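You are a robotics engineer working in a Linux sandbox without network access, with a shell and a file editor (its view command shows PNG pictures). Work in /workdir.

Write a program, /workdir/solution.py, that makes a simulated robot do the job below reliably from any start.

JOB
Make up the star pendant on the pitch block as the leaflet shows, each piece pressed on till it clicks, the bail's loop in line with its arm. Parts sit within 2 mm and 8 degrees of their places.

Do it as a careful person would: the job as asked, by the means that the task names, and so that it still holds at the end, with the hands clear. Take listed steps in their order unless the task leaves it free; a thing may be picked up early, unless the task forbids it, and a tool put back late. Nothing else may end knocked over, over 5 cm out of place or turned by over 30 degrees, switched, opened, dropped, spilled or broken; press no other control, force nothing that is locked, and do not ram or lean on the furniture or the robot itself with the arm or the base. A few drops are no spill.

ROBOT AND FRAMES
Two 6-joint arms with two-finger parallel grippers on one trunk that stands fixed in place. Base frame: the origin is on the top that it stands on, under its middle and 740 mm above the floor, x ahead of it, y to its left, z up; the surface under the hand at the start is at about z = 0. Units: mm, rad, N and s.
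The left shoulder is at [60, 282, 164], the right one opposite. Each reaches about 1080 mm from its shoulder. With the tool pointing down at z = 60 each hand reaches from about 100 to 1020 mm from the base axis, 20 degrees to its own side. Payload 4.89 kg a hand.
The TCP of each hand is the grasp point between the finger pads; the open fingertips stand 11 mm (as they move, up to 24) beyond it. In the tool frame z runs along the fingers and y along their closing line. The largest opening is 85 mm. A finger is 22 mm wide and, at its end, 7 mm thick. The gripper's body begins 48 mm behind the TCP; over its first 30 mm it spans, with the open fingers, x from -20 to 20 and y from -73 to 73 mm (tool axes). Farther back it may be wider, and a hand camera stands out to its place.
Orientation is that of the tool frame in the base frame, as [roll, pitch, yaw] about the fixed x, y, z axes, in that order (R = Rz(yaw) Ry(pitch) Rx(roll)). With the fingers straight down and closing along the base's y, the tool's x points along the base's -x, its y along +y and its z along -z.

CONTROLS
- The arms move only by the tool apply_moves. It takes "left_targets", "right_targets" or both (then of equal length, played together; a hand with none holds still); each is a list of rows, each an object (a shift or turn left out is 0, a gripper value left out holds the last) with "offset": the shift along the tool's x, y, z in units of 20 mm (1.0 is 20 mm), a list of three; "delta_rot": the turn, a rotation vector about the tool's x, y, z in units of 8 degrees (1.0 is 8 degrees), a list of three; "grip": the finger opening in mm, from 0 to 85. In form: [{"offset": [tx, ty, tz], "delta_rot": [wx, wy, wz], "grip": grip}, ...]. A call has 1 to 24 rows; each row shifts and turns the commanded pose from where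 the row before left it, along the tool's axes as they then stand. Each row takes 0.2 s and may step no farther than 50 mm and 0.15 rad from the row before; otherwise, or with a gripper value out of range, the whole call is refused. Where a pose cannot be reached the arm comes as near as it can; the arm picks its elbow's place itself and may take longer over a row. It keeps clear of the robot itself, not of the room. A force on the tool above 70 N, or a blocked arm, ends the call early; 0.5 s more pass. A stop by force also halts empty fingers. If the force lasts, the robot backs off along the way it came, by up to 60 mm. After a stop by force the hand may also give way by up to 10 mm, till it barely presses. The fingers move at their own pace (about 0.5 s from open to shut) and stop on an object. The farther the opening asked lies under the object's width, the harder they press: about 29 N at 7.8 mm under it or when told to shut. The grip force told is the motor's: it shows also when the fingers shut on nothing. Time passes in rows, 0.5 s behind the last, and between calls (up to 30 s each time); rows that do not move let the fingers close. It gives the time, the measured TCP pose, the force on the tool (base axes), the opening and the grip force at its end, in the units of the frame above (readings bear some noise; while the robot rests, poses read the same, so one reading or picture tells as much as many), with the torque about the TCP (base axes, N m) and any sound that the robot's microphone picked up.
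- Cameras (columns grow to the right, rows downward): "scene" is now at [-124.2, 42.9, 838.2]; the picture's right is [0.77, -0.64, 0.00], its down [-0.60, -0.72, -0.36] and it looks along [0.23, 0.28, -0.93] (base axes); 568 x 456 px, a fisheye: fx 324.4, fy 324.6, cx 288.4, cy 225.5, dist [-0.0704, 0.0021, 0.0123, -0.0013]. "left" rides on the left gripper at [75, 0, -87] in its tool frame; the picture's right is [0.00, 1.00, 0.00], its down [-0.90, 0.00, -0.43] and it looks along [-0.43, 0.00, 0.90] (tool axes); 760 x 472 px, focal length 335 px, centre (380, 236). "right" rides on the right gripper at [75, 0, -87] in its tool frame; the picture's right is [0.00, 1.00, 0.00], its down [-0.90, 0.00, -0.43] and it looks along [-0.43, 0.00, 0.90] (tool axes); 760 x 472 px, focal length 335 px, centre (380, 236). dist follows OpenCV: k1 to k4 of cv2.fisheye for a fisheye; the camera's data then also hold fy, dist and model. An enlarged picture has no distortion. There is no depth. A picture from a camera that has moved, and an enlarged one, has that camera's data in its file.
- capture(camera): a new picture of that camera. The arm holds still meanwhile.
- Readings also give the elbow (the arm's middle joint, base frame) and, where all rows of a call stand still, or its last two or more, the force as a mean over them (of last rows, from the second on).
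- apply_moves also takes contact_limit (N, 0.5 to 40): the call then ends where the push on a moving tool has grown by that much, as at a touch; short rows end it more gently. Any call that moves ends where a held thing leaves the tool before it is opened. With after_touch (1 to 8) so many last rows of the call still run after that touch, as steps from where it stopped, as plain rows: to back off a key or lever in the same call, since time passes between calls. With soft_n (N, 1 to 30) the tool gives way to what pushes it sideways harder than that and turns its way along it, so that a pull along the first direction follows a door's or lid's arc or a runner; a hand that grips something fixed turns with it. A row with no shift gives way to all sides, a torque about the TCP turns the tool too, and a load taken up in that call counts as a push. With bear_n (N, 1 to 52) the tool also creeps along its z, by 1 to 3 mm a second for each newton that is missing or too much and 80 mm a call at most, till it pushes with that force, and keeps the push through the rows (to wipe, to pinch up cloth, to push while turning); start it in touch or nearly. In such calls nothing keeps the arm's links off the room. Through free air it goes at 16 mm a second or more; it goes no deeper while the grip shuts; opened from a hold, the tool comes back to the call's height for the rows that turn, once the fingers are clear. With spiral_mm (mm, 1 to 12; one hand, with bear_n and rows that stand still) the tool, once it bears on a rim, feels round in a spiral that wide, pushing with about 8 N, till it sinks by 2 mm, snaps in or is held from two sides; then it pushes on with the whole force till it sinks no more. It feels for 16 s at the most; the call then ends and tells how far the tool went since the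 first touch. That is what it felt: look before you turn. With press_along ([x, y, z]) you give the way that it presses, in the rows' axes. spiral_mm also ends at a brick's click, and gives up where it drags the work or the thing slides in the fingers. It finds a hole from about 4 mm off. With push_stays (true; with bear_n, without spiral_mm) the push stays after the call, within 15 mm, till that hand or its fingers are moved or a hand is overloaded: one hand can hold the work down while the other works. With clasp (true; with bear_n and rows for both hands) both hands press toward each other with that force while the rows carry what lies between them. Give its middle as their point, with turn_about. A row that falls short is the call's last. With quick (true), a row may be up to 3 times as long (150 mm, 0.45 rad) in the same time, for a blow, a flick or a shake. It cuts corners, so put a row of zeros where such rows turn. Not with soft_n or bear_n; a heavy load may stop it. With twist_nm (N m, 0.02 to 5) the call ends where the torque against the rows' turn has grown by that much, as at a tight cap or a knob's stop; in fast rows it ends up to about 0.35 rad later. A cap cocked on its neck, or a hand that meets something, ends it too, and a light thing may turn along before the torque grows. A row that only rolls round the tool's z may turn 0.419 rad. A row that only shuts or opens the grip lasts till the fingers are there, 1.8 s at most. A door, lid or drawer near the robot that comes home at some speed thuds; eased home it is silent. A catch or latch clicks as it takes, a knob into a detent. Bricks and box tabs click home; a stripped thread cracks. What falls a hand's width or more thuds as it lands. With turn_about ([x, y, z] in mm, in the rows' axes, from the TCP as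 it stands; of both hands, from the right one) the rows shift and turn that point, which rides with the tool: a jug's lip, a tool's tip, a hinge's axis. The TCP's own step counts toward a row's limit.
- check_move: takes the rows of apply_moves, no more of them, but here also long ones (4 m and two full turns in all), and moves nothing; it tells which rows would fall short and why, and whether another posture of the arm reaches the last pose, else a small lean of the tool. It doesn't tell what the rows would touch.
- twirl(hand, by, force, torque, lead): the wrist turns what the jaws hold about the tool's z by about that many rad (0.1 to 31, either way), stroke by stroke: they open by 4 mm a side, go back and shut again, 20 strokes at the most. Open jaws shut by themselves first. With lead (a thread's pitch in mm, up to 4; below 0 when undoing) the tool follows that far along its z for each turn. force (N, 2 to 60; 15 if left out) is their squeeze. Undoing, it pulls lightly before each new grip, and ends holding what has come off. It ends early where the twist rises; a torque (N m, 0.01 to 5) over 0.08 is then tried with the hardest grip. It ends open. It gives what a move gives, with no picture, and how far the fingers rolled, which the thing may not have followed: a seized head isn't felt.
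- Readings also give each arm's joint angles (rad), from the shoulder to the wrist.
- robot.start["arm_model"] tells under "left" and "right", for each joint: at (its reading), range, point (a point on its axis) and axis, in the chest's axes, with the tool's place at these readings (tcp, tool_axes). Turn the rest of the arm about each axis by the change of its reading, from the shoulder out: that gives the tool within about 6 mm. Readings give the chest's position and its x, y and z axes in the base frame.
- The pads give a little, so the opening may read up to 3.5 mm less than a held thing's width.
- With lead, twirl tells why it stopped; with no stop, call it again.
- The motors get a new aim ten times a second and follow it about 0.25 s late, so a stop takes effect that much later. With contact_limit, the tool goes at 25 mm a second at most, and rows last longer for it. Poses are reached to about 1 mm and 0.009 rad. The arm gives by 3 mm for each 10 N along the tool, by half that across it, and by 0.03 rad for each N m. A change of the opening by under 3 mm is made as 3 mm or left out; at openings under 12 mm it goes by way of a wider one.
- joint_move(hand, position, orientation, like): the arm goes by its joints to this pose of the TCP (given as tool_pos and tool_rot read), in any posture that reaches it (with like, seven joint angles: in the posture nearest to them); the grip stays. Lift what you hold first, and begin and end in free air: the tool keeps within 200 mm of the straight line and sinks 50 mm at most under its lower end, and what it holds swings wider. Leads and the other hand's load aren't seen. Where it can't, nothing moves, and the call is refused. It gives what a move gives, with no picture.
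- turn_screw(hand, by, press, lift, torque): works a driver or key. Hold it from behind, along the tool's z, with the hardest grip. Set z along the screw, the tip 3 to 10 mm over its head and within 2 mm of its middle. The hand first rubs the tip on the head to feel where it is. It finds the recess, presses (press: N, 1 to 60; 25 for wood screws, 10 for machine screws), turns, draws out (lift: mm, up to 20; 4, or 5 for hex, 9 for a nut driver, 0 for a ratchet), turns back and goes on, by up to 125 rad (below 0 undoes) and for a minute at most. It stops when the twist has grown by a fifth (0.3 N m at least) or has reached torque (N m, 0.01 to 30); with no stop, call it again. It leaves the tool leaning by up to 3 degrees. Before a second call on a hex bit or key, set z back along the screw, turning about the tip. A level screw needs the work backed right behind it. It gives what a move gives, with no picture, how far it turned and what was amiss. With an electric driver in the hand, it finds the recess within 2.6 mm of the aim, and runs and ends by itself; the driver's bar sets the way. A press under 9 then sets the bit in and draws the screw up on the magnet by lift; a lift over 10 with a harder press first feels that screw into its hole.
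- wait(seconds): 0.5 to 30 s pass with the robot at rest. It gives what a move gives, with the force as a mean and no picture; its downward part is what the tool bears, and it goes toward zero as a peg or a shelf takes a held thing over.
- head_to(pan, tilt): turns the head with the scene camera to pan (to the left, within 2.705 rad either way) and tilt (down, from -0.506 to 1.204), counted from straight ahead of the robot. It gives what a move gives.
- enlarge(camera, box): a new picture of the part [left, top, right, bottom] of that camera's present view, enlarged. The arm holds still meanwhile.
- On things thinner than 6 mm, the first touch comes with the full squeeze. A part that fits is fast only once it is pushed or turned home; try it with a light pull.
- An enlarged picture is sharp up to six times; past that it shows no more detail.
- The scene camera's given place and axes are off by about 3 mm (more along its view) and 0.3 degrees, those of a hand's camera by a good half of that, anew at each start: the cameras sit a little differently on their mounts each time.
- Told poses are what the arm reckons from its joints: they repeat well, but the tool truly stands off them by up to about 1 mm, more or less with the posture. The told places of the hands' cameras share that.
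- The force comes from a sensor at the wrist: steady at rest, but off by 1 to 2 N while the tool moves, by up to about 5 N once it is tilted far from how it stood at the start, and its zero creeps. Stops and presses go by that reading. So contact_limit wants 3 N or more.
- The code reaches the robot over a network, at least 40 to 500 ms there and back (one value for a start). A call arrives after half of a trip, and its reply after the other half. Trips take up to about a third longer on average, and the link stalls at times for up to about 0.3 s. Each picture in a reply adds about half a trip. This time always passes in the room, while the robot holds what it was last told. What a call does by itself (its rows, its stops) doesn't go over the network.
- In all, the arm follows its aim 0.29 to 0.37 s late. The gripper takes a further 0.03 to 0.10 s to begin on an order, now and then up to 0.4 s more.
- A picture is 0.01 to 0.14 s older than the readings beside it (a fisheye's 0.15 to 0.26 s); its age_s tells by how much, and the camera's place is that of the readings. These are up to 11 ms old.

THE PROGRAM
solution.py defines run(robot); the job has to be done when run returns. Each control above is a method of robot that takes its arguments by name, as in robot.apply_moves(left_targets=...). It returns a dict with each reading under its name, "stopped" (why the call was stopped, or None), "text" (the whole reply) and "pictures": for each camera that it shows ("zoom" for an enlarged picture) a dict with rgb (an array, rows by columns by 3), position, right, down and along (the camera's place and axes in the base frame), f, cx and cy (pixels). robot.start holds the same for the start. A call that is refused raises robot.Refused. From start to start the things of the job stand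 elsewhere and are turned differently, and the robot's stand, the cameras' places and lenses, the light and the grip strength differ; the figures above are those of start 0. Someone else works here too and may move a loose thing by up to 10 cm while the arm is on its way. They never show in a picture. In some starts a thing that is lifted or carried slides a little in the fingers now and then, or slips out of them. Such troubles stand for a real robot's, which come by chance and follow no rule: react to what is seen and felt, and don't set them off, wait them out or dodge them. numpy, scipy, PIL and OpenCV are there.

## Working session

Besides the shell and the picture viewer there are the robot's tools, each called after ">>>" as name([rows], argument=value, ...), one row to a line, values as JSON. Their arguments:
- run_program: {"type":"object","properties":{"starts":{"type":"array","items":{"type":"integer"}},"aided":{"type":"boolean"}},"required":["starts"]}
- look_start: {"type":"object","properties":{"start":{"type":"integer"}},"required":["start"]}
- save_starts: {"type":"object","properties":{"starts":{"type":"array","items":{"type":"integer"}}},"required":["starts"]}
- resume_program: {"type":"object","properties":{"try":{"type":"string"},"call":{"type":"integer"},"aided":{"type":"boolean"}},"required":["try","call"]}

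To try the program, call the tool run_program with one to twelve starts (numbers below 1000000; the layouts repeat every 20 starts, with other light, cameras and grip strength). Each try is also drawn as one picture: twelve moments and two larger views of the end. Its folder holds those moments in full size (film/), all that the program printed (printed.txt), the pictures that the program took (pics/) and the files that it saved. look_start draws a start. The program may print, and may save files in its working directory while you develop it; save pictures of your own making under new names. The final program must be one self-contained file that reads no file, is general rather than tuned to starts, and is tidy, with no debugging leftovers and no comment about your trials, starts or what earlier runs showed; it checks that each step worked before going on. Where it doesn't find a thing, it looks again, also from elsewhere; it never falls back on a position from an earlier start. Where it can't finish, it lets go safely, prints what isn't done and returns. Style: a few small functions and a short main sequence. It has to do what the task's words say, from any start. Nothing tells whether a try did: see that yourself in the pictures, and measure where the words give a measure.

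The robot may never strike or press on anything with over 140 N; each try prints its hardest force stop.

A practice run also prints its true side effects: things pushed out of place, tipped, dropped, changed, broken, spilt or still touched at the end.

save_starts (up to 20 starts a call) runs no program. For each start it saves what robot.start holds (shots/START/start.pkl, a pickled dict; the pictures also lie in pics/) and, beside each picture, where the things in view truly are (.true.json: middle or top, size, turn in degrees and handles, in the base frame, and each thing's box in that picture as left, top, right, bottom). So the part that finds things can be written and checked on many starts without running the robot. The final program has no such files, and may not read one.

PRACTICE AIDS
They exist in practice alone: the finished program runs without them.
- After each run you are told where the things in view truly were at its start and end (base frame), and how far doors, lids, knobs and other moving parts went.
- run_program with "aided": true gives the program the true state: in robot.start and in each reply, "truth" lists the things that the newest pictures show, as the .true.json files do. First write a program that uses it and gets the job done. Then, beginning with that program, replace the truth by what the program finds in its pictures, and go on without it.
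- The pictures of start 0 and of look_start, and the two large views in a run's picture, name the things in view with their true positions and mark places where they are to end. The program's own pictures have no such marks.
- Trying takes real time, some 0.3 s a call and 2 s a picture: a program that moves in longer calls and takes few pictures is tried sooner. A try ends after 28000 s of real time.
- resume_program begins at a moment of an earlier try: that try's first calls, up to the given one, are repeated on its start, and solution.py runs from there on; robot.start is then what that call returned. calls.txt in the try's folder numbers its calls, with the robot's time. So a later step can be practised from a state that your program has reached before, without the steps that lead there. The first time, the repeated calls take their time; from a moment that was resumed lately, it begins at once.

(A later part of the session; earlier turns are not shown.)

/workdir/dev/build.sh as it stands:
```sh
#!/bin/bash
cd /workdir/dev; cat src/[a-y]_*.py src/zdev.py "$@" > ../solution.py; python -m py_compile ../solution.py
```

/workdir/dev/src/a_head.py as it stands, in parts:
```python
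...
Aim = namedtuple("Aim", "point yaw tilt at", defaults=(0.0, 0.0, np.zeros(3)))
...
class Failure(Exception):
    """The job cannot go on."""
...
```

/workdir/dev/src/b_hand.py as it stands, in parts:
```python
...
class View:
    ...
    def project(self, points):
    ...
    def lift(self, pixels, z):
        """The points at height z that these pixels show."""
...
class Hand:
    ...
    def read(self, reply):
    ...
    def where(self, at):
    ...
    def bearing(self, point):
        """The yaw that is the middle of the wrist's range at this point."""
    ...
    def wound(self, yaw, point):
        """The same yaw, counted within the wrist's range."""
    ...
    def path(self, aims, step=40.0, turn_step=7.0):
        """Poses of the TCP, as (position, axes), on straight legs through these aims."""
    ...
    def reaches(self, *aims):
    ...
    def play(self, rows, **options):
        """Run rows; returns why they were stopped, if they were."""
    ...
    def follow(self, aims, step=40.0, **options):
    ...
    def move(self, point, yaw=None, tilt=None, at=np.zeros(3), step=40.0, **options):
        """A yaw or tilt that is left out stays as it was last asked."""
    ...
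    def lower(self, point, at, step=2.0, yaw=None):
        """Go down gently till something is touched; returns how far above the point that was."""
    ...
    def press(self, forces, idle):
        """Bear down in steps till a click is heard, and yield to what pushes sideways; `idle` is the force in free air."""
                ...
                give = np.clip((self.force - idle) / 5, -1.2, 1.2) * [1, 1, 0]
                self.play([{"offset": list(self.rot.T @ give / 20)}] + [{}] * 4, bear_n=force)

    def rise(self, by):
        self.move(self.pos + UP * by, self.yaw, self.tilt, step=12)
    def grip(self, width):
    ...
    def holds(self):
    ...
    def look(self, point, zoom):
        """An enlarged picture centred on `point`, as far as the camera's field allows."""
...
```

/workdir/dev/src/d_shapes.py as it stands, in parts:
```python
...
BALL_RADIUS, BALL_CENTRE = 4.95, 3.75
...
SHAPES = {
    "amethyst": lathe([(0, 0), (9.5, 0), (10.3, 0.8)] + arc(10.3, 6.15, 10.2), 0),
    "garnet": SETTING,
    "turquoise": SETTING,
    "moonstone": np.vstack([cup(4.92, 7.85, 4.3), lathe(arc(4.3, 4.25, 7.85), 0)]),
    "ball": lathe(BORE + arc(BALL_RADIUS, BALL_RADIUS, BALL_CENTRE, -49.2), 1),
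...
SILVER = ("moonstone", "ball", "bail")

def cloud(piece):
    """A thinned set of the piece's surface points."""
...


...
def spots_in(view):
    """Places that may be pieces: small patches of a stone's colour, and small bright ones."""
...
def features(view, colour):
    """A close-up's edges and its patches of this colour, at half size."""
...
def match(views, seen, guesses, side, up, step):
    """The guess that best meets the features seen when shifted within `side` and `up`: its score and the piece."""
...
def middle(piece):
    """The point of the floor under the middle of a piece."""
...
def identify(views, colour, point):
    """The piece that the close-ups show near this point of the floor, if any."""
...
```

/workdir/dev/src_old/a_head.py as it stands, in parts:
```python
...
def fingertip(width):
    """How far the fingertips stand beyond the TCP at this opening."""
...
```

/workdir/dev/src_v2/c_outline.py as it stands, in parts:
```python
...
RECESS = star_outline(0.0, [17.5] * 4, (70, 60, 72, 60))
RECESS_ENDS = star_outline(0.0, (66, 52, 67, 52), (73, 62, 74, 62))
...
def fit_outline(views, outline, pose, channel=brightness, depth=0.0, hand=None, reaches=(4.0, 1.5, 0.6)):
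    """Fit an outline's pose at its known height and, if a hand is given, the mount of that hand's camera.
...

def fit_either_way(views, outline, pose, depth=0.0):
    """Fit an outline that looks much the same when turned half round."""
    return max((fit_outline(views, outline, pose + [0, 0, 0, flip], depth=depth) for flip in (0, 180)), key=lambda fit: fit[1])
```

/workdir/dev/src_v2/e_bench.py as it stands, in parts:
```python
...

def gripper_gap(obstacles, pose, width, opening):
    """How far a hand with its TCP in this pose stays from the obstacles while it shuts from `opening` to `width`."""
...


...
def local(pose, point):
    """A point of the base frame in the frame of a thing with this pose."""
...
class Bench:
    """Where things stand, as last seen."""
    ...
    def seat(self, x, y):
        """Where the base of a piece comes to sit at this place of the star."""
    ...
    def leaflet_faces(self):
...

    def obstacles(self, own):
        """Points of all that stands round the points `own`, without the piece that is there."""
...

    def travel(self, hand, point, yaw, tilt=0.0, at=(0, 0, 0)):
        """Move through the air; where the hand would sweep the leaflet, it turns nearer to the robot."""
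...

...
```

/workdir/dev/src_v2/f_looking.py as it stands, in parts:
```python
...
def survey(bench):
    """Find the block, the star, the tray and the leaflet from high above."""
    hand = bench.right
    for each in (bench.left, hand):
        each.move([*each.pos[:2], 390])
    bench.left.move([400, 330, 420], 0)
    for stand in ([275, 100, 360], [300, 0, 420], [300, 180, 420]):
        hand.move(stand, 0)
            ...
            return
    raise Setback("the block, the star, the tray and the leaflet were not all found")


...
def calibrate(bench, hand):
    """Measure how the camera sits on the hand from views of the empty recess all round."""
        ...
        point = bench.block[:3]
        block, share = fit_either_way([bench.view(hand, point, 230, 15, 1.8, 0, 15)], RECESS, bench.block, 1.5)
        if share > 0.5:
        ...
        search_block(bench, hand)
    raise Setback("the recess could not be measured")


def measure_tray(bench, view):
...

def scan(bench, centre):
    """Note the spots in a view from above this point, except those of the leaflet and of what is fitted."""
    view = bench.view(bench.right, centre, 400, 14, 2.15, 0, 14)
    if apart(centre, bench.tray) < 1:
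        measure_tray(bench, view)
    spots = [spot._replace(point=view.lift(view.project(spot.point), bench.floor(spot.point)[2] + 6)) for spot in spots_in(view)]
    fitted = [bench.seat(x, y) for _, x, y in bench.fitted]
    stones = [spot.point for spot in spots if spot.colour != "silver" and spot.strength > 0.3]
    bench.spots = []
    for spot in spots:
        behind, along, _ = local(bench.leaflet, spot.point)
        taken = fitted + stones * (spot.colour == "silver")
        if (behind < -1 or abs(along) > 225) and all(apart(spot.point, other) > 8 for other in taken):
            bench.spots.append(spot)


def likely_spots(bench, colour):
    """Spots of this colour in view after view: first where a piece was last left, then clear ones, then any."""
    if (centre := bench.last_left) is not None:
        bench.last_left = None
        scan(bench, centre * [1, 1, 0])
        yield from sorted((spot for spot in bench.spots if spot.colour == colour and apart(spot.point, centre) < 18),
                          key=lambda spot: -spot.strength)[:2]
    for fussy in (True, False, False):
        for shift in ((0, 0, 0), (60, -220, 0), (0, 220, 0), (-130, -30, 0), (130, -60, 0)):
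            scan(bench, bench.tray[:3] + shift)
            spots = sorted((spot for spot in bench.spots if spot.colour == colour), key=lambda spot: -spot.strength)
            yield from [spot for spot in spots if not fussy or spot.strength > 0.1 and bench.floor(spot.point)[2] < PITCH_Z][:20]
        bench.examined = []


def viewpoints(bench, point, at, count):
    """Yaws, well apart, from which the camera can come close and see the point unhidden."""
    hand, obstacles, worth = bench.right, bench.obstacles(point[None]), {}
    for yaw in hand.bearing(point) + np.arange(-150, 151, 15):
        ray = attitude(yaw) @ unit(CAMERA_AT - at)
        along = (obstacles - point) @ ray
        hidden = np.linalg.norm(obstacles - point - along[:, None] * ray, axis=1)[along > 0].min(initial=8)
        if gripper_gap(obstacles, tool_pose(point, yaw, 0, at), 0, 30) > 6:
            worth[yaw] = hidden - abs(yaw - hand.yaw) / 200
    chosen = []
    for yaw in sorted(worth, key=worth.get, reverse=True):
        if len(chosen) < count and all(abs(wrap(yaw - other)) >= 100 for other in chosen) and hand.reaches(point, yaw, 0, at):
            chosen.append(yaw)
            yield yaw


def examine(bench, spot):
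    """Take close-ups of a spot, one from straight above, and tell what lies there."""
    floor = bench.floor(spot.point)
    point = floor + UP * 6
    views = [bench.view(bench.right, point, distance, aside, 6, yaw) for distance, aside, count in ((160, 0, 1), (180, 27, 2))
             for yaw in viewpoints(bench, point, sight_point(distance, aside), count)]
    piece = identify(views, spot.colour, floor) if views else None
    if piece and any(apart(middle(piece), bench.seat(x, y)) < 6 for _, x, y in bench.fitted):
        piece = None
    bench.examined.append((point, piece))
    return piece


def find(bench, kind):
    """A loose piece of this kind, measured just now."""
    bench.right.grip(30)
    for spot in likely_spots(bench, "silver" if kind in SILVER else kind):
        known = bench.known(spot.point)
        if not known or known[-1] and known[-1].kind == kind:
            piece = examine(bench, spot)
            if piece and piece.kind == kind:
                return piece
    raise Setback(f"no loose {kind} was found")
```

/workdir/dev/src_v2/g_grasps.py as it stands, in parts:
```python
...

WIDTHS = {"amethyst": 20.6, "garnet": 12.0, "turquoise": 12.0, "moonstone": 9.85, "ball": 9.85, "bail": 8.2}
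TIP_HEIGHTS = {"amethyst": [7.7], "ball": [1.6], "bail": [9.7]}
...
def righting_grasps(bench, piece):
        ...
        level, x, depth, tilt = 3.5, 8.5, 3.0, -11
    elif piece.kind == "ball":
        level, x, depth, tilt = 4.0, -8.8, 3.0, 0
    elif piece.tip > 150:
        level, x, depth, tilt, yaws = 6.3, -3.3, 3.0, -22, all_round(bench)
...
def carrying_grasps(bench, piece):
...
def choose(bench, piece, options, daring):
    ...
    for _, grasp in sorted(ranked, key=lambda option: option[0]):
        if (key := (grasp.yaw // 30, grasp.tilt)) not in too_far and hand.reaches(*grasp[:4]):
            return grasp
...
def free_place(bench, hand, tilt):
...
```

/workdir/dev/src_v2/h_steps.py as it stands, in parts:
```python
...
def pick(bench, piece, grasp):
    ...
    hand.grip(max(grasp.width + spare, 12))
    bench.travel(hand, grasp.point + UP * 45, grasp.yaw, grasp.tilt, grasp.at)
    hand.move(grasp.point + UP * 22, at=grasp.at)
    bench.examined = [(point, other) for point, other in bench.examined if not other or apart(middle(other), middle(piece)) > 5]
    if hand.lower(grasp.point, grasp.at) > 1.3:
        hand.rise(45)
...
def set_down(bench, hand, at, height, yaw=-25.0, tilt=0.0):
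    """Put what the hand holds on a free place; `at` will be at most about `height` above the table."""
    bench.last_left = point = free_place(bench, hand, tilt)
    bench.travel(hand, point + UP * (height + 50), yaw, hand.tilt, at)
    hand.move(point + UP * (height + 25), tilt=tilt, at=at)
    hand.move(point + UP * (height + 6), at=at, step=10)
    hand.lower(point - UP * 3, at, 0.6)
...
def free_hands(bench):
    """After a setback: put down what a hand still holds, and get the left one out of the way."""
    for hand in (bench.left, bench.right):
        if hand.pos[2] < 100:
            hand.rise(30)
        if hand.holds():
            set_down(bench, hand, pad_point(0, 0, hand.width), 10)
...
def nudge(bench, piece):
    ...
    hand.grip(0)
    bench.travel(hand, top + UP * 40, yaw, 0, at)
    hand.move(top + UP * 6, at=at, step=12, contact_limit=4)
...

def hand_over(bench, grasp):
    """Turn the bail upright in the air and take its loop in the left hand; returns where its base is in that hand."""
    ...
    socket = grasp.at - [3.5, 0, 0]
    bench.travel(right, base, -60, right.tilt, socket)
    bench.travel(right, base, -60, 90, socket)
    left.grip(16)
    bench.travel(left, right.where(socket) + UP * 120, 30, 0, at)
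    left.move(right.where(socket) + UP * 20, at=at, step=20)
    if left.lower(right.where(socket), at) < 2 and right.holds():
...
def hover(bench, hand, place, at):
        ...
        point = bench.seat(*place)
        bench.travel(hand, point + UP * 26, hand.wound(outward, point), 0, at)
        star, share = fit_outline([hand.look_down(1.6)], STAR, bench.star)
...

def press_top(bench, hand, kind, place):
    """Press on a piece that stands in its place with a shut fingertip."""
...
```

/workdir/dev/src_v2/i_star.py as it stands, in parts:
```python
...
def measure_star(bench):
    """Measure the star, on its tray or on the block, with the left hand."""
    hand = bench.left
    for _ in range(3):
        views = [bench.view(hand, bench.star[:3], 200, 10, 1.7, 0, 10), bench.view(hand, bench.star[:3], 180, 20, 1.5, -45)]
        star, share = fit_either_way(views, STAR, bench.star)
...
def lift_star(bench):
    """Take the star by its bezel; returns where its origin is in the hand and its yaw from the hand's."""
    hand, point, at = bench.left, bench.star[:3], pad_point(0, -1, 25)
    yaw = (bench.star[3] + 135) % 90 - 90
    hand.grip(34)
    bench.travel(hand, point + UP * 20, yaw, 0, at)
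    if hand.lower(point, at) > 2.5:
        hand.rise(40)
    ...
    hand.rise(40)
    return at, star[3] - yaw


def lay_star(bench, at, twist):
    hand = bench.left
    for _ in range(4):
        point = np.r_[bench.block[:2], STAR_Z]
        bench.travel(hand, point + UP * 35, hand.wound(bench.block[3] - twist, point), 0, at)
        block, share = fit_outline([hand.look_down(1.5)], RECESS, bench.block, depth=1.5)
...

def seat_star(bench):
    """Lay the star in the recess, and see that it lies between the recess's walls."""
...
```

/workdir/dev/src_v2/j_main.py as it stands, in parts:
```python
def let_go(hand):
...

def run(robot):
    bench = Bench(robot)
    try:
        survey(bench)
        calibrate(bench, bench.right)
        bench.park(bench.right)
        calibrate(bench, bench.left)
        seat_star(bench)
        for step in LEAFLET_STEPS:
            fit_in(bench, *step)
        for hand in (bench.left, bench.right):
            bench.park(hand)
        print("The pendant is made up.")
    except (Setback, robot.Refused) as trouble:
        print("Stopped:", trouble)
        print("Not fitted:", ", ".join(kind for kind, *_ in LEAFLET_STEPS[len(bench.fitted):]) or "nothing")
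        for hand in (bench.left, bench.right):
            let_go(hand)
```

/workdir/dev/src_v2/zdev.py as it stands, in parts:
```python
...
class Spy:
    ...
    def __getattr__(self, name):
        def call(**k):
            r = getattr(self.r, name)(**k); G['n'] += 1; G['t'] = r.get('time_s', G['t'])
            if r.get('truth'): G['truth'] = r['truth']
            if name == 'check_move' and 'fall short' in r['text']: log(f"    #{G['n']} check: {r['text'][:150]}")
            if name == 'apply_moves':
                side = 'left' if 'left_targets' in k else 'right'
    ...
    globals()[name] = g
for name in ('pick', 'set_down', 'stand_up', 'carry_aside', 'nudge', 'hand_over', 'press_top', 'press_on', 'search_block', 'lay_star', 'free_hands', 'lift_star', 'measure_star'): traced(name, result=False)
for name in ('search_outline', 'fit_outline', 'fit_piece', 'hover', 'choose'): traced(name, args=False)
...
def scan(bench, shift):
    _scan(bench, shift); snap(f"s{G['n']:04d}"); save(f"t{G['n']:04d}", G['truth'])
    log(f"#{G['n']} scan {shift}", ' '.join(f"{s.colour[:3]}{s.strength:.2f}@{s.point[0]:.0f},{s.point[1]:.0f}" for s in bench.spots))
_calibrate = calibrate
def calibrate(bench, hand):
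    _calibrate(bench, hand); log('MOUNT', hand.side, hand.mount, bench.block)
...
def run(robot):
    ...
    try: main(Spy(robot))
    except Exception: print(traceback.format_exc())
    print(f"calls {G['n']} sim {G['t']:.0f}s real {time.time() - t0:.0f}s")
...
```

```bash
cd /workdir/dev; cat > ed.py <<'E'
def sub(f, a, b, n=1):
    f = '/workdir/dev/src/' + f; s = open(f).read(); assert s.count(a) >= 1, (f, a); open(f, 'w').write(s.replace(a, b) if n == 0 else s.replace(a, b, n))
def between(f, a, b, new):
    f = '/workdir/dev/src/' + f; s = open(f).read(); i = s.index(a); j = s.index(b, i) if b else len(s); open(f, 'w').write(s[:i] + new + s[j:])
E
python - <<'E'
from ed import *
sub('b_hand.py', '''                self.play([{"offset": list(self.rot.T @ give / 20)}] + [{}] * 4, bear_n=force)
''', '''                self.play([{"offset": list(self.rot.T @ give / 20)}] + [{}] * 4, bear_n=force)
        self.play([{}] * 4, bear_n=2)
''')
between('e_bench.py', '    def travel(', None, '''    def route(self, hand, aim):
        """Aims that lead a hand through the air to this one, within its reach and clear of the leaflet, if any do."""
        here, faces = Aim(hand.where(aim.at), hand.yaw, hand.tilt, aim.at), self.leaflet_faces()
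        top, back = max(here.point[2], aim.point[2]), turn("z", self.leaflet[3]) @ [-100, 0, 20]
        over = [end._replace(point=np.r_[end.point[:2], top]) for end in (here, aim)]
        nearer = [end._replace(point=end.point + back) for end in (here, aim)]
        upright = [here._replace(point=here.point + UP * 30, tilt=0), Aim(np.r_[270, hand.foot[1] / 4, 150], aim.yaw)]
        needed = min(4, gripper_gap(faces, (hand.pos, hand.rot), 0, hand.width) - 1)
        for via in ([], over, nearer, upright):
            if all(gripper_gap(faces, pose, 0, hand.width) > needed for pose in hand.path([*via, aim])) and hand.reaches(*via, aim):
                return [*via, aim]

    def travel(self, hand, *choices):
        """Go to the first of these aims that can be reached."""
        for aim in choices:
            if route := self.route(hand, aim):
                if stopped := hand.follow(route) or apart(hand.where(aim.at), aim.point) > 3 and hand.follow([aim]):
                    raise Setback(stopped)
                return
        raise Setback(f"the {hand.side} hand has no way to its next place")

    def view(self, hand, point, distance, aside, zoom, yaw=0.0, tilt=0.0):
        """A picture of a point from this side, or else from the nearest side that is open."""
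        at = sight_point(distance, aside)
        self.travel(hand, *(Aim(point, yaw + swing, tilt, at) for swing in (0, 30, -30, 60, -60, 100, -100)))
        return hand.look(point, zoom)

    def park(self, hand):
        if np.linalg.norm(hand.pos - PARKS[hand.side]) > 10:
            hand.rise(max(120 - hand.pos[2], 0))
            self.travel(hand, Aim(PARKS[hand.side]))


''')
sub('e_bench.py', 'def gripper_gap(', 'PARKS = {"left": np.array([540.0, 300, 500]), "right": np.array([330.0, -300, 300])}\n\n\ndef gripper_gap(')

f = 'f_looking.py'
sub(f, '''    for each in (bench.left, hand):
        each.move([*each.pos[:2], 390])
    bench.left.move([400, 330, 420], 0)
''', '''    for each in (bench.left, hand):
        each.move([*each.pos[:2], 390])
    bench.left.move(PARKS["left"], 0)
''')
sub(f, 'raise Setback("the block, the star, the tray and the leaflet were not all found")', 'raise Failure("the block, the star, the tray and the leaflet were not all found")')
sub(f, 'fit_either_way([bench.view(hand, point, 230, 15, 1.8, 0, 15)], RECESS, bench.block, 1.5)', 'fit_either_way([bench.view(hand, point, 230, 15, 1.8, 0, 15)], RECESS, bench.block, 1.5, 1.5)')
sub(f, 'raise Setback("the recess could not be measured")', 'raise Failure("the recess could not be measured")')
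sub('c_outline.py', '''def fit_either_way(views, outline, pose, depth=0.0):
    """Fit an outline that looks much the same when turned half round."""
    return max((fit_outline(views, outline, pose + [0, 0, 0, flip], depth=depth) for flip in (0, 180)), key=lambda fit: fit[1])
''', '''def fit_either_way(views, outline, pose, depth=0.0, reach=0.6):
    """Fit an outline that looks much the same when turned half round."""
    fits = [fit_outline(views, outline, pose + [0, 0, 0, flip], depth=depth, reaches=(4.0, 1.5, reach)) for flip in (0, 180)]
    return max(fits, key=lambda fit: fit[1])
''')
between(f, 'def scan(', 'def viewpoints(', '''def scan(bench, centre):
    """Note the spots in a view from above this point, except those of the leaflet and of what is fitted."""
    try:
        view = bench.view(bench.right, centre, 400, 14, 2.15, 0, 14)
    except Setback:
        return []
    if apart(centre, bench.tray) < 1:
        measure_tray(bench, view)
    spots = [spot._replace(point=view.lift(view.project(spot.point), bench.floor(spot.point)[2] + 6)) for spot in spots_in(view)]
    fitted = [bench.seat(x, y) for _, x, y in bench.fitted]
    stones = [spot.point for spot in spots if spot.colour != "silver" and spot.strength > 0.3]
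    bench.spots = []
    for spot in sorted(spots, key=lambda spot: -spot.strength):
        behind, along, _ = local(bench.leaflet, spot.point)
        taken = fitted + stones * (spot.colour == "silver")
        if (behind < -1 or abs(along) > 225) and all(apart(spot.point, other) > 8 for other in taken):
            bench.spots.append(spot)
    return bench.spots


def likely_spots(bench, colour):
    """Spots of this colour in view after view: first where a piece was last left, then clear ones, then any."""
    if (centre := bench.last_left) is not None:
        bench.last_left = None
        yield from [spot for spot in scan(bench, centre * [1, 1, 0]) if spot.colour == colour and apart(spot.point, centre) < 25][:2]
        yield Spot(colour, centre, 1)
    for fussy in (True, False, False):
        for shift in ((0, 0, 0), (60, -200, 0), (0, 200, 0), (-110, -30, 0), (110, -60, 0)):
            spots = [spot for spot in scan(bench, bench.tray[:3] + shift) if spot.colour == colour and apart(spot.point, bench.tray) < 370]
            if fussy:
                spots = [spot for spot in spots if spot.strength > 0.1 and abs(local(bench.block, spot.point))[:2].max() > 58]
            yield from spots[:14]
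        bench.examined = []


''')
between(f, 'def viewpoints(', None, '''def viewpoints(bench, point, at, count):
    """Aims, well apart, at which the camera can come close and see the point unhidden."""
    hand, obstacles, worth = bench.right, bench.obstacles(point[None]), {}
    for yaw in hand.bearing(point) + np.arange(-150, 151, 15):
        ray = attitude(yaw) @ unit(CAMERA_AT - at)
        along = (obstacles - point) @ ray
        hidden = np.linalg.norm(obstacles - point - along[:, None] * ray, axis=1)[along > 0].min(initial=8)
        if gripper_gap(obstacles, tool_pose(point, yaw, 0, at), 0, 30) > 6:
            worth[yaw] = hidden - abs(yaw - hand.yaw) / 200
    chosen = []
    for yaw in sorted(worth, key=worth.get, reverse=True):
        if len(chosen) < count and all(abs(wrap(yaw - other)) >= 100 for other in chosen) and bench.route(hand, Aim(point, yaw, 0, at)):
            chosen.append(yaw)
            yield Aim(point, yaw, 0, at)


def examine(bench, spot):
    """Take close-ups of a spot, one from straight above, and tell what lies there."""
    floor, views = bench.floor(spot.point), []
    point = floor + UP * 6
    for distance, aside, count in ((160, 0, 1), (180, 27, 2)):
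        for aim in viewpoints(bench, point, sight_point(distance, aside), count):
            bench.travel(bench.right, aim)
            views.append(bench.right.look(point, 6))
    piece = identify(views, spot.colour, floor) if views else None
    if piece and any(apart(middle(piece), bench.seat(x, y)) < 6 for _, x, y in bench.fitted):
        piece = None
    bench.examined.append((point, piece))
    return piece


def find(bench, kind):
    """A loose piece of this kind, measured just now."""
    bench.right.grip(30)
    for spot in likely_spots(bench, "silver" if kind in SILVER else kind):
        known = bench.known(spot.point)
        if not known or known[-1] and known[-1].kind == kind:
            piece = examine(bench, spot)
            if piece and piece.kind == kind:
                return piece
    raise Failure(f"no loose {kind} was found")


''')

f = 'g_grasps.py'
sub(f, '''    elif piece.kind == "ball":
        level, x, depth, tilt = 4.0, -8.8, 3.0, 0
''', '')
sub(f, 'hand.reaches(*grasp[:4])', 'hand.reaches(Aim(*grasp[:4]))')
sub(f, '"ball": 9.85', '"ball": 9.9')

f = 'h_steps.py'
sub(f, 'bench.travel(hand, grasp.point + UP * 45, grasp.yaw, grasp.tilt, grasp.at)', 'bench.travel(hand, Aim(grasp.point + UP * 45, grasp.yaw, grasp.tilt, grasp.at))')
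sub(f, '''    bench.examined = [(point, other) for point, other in bench.examined if not other or apart(middle(other), middle(piece)) > 5]
''', '''    bench.forget(middle(piece))
''')
sub('e_bench.py', '''    def obstacles(self, own):''', '''    def forget(self, point):
        self.examined = [(there, piece) for there, piece in self.examined if apart(middle(piece) if piece else there, point) > 5]

    def obstacles(self, own):''')
sub(f, '''    bench.last_left = point = free_place(bench, hand, tilt)
    bench.travel(hand, point + UP * (height + 50), yaw, hand.tilt, at)
''', '''    point = free_place(bench, hand, tilt)
    bench.leave_at(point)
    bench.travel(hand, Aim(point + UP * (height + 50), yaw, max(hand.tilt, 0), at))
''')
sub('e_bench.py', '''    def forget(self, point):
        self.examined = [(there, piece) for there, piece in self.examined if apart(middle(piece) if piece else there, point) > 5]
''', '''    def forget(self, point, within=5):
        self.examined = [(there, piece) for there, piece in self.examined if apart(middle(piece) if piece else there, point) > within]

    def leave_at(self, point):
        """Note where a piece is about to be let go, to look for it there first."""
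        self.last_left = point
        self.forget(point, 25)
''')
sub(f, '''    """After a setback: put down what a hand still holds, and get the left one out of the way."""
    for hand in (bench.left, bench.right):
        if hand.pos[2] < 100:
            hand.rise(30)
''', '''    """Put down what a hand still holds after a setback, and get the left one out of the way."""
    for hand in (bench.left, bench.right):
        if hand.pos[2] < 70:
            hand.rise(30)
''')
sub(f, 'bench.travel(hand, top + UP * 40, yaw, 0, at)', 'bench.travel(hand, Aim(top + UP * 40, yaw, 0, at))')
sub(f, '''def hand_over(''', '''def roll_upright(bench, ball):
    """Roll a tipped ball onto its flat under a shut fingertip; returns whether there was room for that."""
    hand, obstacles, at = bench.right, bench.obstacles(cloud(ball)), pad_point(0, 0, 0, 3.5)
    top, way = middle(ball) + UP * 2 * BALL_RADIUS, turn("z", ball.heading)[:, 0] * BALL_RADIUS * -np.radians(ball.tip - 8)
    tops = top + way * np.linspace(0, 1, 5)[:, None]
    if apart(obstacles[obstacles[:, 2] > top[2] - 9.5, None], tops[1:]).min() < 6:
        return False
    for yaw in sorted(hand.wound(ball.heading + np.array([0, 180]), top), key=lambda yaw: abs(yaw - hand.bearing(top))):
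        if min(gripper_gap(obstacles, tool_pose(2 * point - top - way / 2, yaw, 0, at), 0, 0) for point in tops) > 1.5:
            hand.grip(0)
            bench.travel(hand, Aim(top - way / 2 + UP * 25, yaw, 0, at))
            bench.leave_at(tops[-1])
            hand.lower(top - way / 2 + UP * 4, at, 4)
            if abs(hand.lower(top - way / 2 - UP * 3, at, 0.5) - 3) < 2.5:
                hand.play([{}] * 2 + [{"offset": list(hand.rot.T @ way / 180)}] * 18 + [{}], bear_n=4)
            hand.rise(40)
            return True
    return False


def hand_over(''')
sub(f, '''    bench.travel(right, base, -60, right.tilt, socket)
    bench.travel(right, base, -60, 90, socket)
    left.grip(16)
    bench.travel(left, right.where(socket) + UP * 120, 30, 0, at)
''', '''    bench.travel(right, Aim(base, -60, 0, socket))
    bench.travel(right, Aim(base, -60, 90, socket))
    left.grip(16)
    bench.travel(left, Aim(right.where(socket) + UP * 120, 30, 0, at))
''')
sub(f, 'bench.travel(hand, point + UP * 26, hand.wound(outward, point), 0, at)', 'bench.travel(hand, Aim(point + UP * 26, hand.wound(outward, point), 0, at))')
between(f, 'def press_top(', None, '''def held_base(hand, kind, at):
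    """Where in the hand the held piece's base is, as the camera sees it between the fingers."""
    guess = Piece(kind, hand.where(at), hand.yaw, 0)
    view = hand.look(guess.base + UP * 6, 6)
    score, piece = match([view], [features(view, colour_of(kind))], [guess], 3, 0, 0.1)
    log("  HELD", kind, round(float(score)), hand.rot.T @ (piece.base - guess.base))
    return at


def press_top(bench, hand, kind, place):
    """Press on a piece that stands in its place with a shut fingertip."""
    at = pad_point(0 if kind == "amethyst" else 6, -SHAPES[kind][:, 2].max(), 0, 3.5)
    hand.grip(0)
    point, yaw = hover(bench, hand, place, at)
    hand.move(point + UP * 10, yaw, at=at, step=8)
    idle = hand.force
    if 0 < hand.lower(point - UP * 3, at, 0.7) < 6.5:
        hand.press((10, 20, 30, 38, 45, 45), idle)
    hand.rise(30)


def press_on(bench, hand, kind, place, at):
    """Put the held piece in its place and press till it clicks; `at` is its base."""
    point, yaw = hover(bench, hand, place, at)
    if not hand.holds():
        raise Setback(f"the {kind} slipped out of the fingers")
    at, hand.clicked = held_base(hand, kind, at), False
    bench.leave_at(point)
    hand.lower(point + UP * 9, at, 4, yaw)
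    idle, landing = hand.force, hand.lower(point, at, 0.7)
    if landing < 8:
        hand.press((8,), idle)
        if hand.where(at)[2] - point[2] > 2.5:
            hand.play([{}] * 4, bear_n=10, spiral_mm=3)
    if hand.where(at)[2] - point[2] < 2.5 and apart(hand.where(at), point) < 3:
        hand.press((8, 16, 24, 32, 32), idle)
    elif not hand.clicked:
        raise Setback(f"the {kind} did not go into its place")
    hand.grip(max(hand.width + 6, 12))
    hand.rise(30)
    if not hand.clicked:
        press_top(bench, hand, kind, place)
    if not hand.clicked:
        raise Setback(f"the {kind} did not click")
    bench.last_left = None


def make_room(bench, piece, daring):
    """Carry a piece to a free place or, where no grasp reaches it, draw it out."""
    if grasp := choose(bench, piece, carrying_grasps(bench, piece), daring):
        carry_aside(bench, piece, pick(bench, piece, grasp))
    else:
        nudge(bench, piece)


def advance(bench, kind, place, daring):
    """Do the next thing that a piece of this kind needs; returns whether it now sits in its place."""
    piece = find(bench, kind)
    if kind == "ball" and piece.tip:
        if not roll_upright(bench, piece):
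            make_room(bench, piece, daring)
    elif not (grasp := choose(bench, piece, (righting_grasps if piece.tip else setting_grasps)(bench, piece), daring)):
        make_room(bench, piece, daring)
    elif not piece.tip:
        press_on(bench, bench.right, kind, place, pick(bench, piece, grasp).at)
        return True
    elif kind == "bail":
        press_on(bench, bench.left, kind, place, hand_over(bench, pick(bench, piece, grasp)))
        return True
    else:
        stand_up(bench, piece, pick(bench, piece, grasp))
    return False


def fit_in(bench, kind, *place):
    setbacks = 0
    for _ in range(14):
        try:
            free_hands(bench)
            if advance(bench, kind, place, min(setbacks, 2)):
                return bench.fitted.append((kind, *place))
        except Setback as setback:
            print("Trying again:", setback)
            setbacks += 1
    raise Failure(f"the {kind} could not be fitted")


''')
sub('d_shapes.py', 'def cloud(', '''def colour_of(kind):
    return "silver" if kind in SILVER else kind


def cloud(''')
sub('f_looking.py', 'likely_spots(bench, "silver" if kind in SILVER else kind)', 'likely_spots(bench, colour_of(kind))')

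f = 'i_star.py'
sub(f, '''    """Measure the star, on its tray or on the block, with the left hand."""
    hand = bench.left''', '''    """Measure the star, on its tray or on the block."""
    hand = bench.right''')
sub(f, 'bench.view(hand, bench.star[:3], 180, 20, 1.5, -45)', 'bench.view(hand, bench.star[:3], 180, 20, 1.5, 120)')
sub(f, '''    hand, point, at = bench.left, bench.star[:3], pad_point(0, -1, 25)
    yaw = (bench.star[3] + 135) % 90 - 90
    hand.grip(34)
    bench.travel(hand, point + UP * 20, yaw, 0, at)
''', '''    hand, point, at = bench.right, bench.star[:3], pad_point(0, -1, 25)
    hand.grip(34)
    bench.travel(hand, *(Aim(point + UP * 20, (bench.star[3] + 45) % 90 + more, 0, at) for more in (90, 0, -90)))
''')
sub(f, 'return at, star[3] - yaw', 'return at, star[3] - hand.yaw')
sub(f, '''def lay_star(bench, at, twist):
    hand = bench.left''', '''def lay_star(bench, at, twist):
    hand = bench.right''')
sub(f, 'bench.travel(hand, point + UP * 35, hand.wound(bench.block[3] - twist, point), 0, at)', 'bench.travel(hand, Aim(point + UP * 35, hand.wound(bench.block[3] - twist, point), 0, at))')
between(f, 'def seat_star(', None, '''def lies_in_recess(bench):
    """Measure the star; returns whether it lies between the recess's walls."""
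    views = measure_star(bench)
    if bench.star[2] == STAR_Z:
        bench.block, _ = fit_outline(views, RECESS_ENDS, bench.block, depth=1.5, reaches=(2.5, 1.2, 0.6))
    return apart(bench.star, bench.block) < 1.2 and abs(wrap(bench.star[3] - bench.block[3])) < 1.5


def seat_star(bench):
    for _ in range(5):
        try:
            if lies_in_recess(bench):
                return
            lay_star(bench, *lift_star(bench))
        except Setback as setback:
            print("Trying again:", setback)
    raise Failure("the star could not be seated in the recess")


''')
between('j_main.py', 'def run(', None, '''def run(robot):
    bench = Bench(robot)
    try:
        survey(bench)
        bench.park(bench.right)
        calibrate(bench, bench.left)
        bench.park(bench.left)
        calibrate(bench, bench.right)
        seat_star(bench)
        for step in LEAFLET_STEPS:
            fit_in(bench, *step)
        bench.park(bench.left)
        seat_star(bench)
        bench.park(bench.right)
        print("The pendant is made up.")
    except (Failure, Setback, robot.Refused) as trouble:
        print("Stopped:", trouble)
        print("Not fitted:", ", ".join(kind for kind, *_ in LEAFLET_STEPS[len(bench.fitted):]) or "nothing")
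        for hand in (bench.left, bench.right):
            let_go(hand)


''')
f = 'zdev.py'
sub(f, "            if r.get('truth'): G['truth'] = r['truth']\n", "            if r.get('truth'): G['truth'] = r['truth']\n            if G['t'] > G.get('cap', 1600): raise RuntimeError('time cap')\n")
sub(f, "    _scan(bench, shift); snap(", "    r = _scan(bench, shift); snap(")
sub(f, "for s in bench.spots))\n", "for s in bench.spots))\n    return r\n")
sub(f, "'search_block', 'lay_star', 'free_hands',", "'search_block', 'lay_star', 'roll_upright',")
sub(f, "    except Exception: print(traceback.format_exc())", "    except Exception: print(traceback.format_exc()[-500:])")
E
./build.sh; python -c "
import ast,sys;ast.parse(open('/workdir/solution.py').read())"; pip list 2>/dev/null | grep -i -e flake -e lint
```

```text
(no output)
```

```bash
cd /workdir/dev; python - <<'E'
from ed import *
sub('b_hand.py', 'self.play([{}] * 4, bear_n=2)', 'self.play([{}] * 4, bear_n=max(idle[2], 0) + 3)')
E
./build.sh
```

```text
(no output)
```

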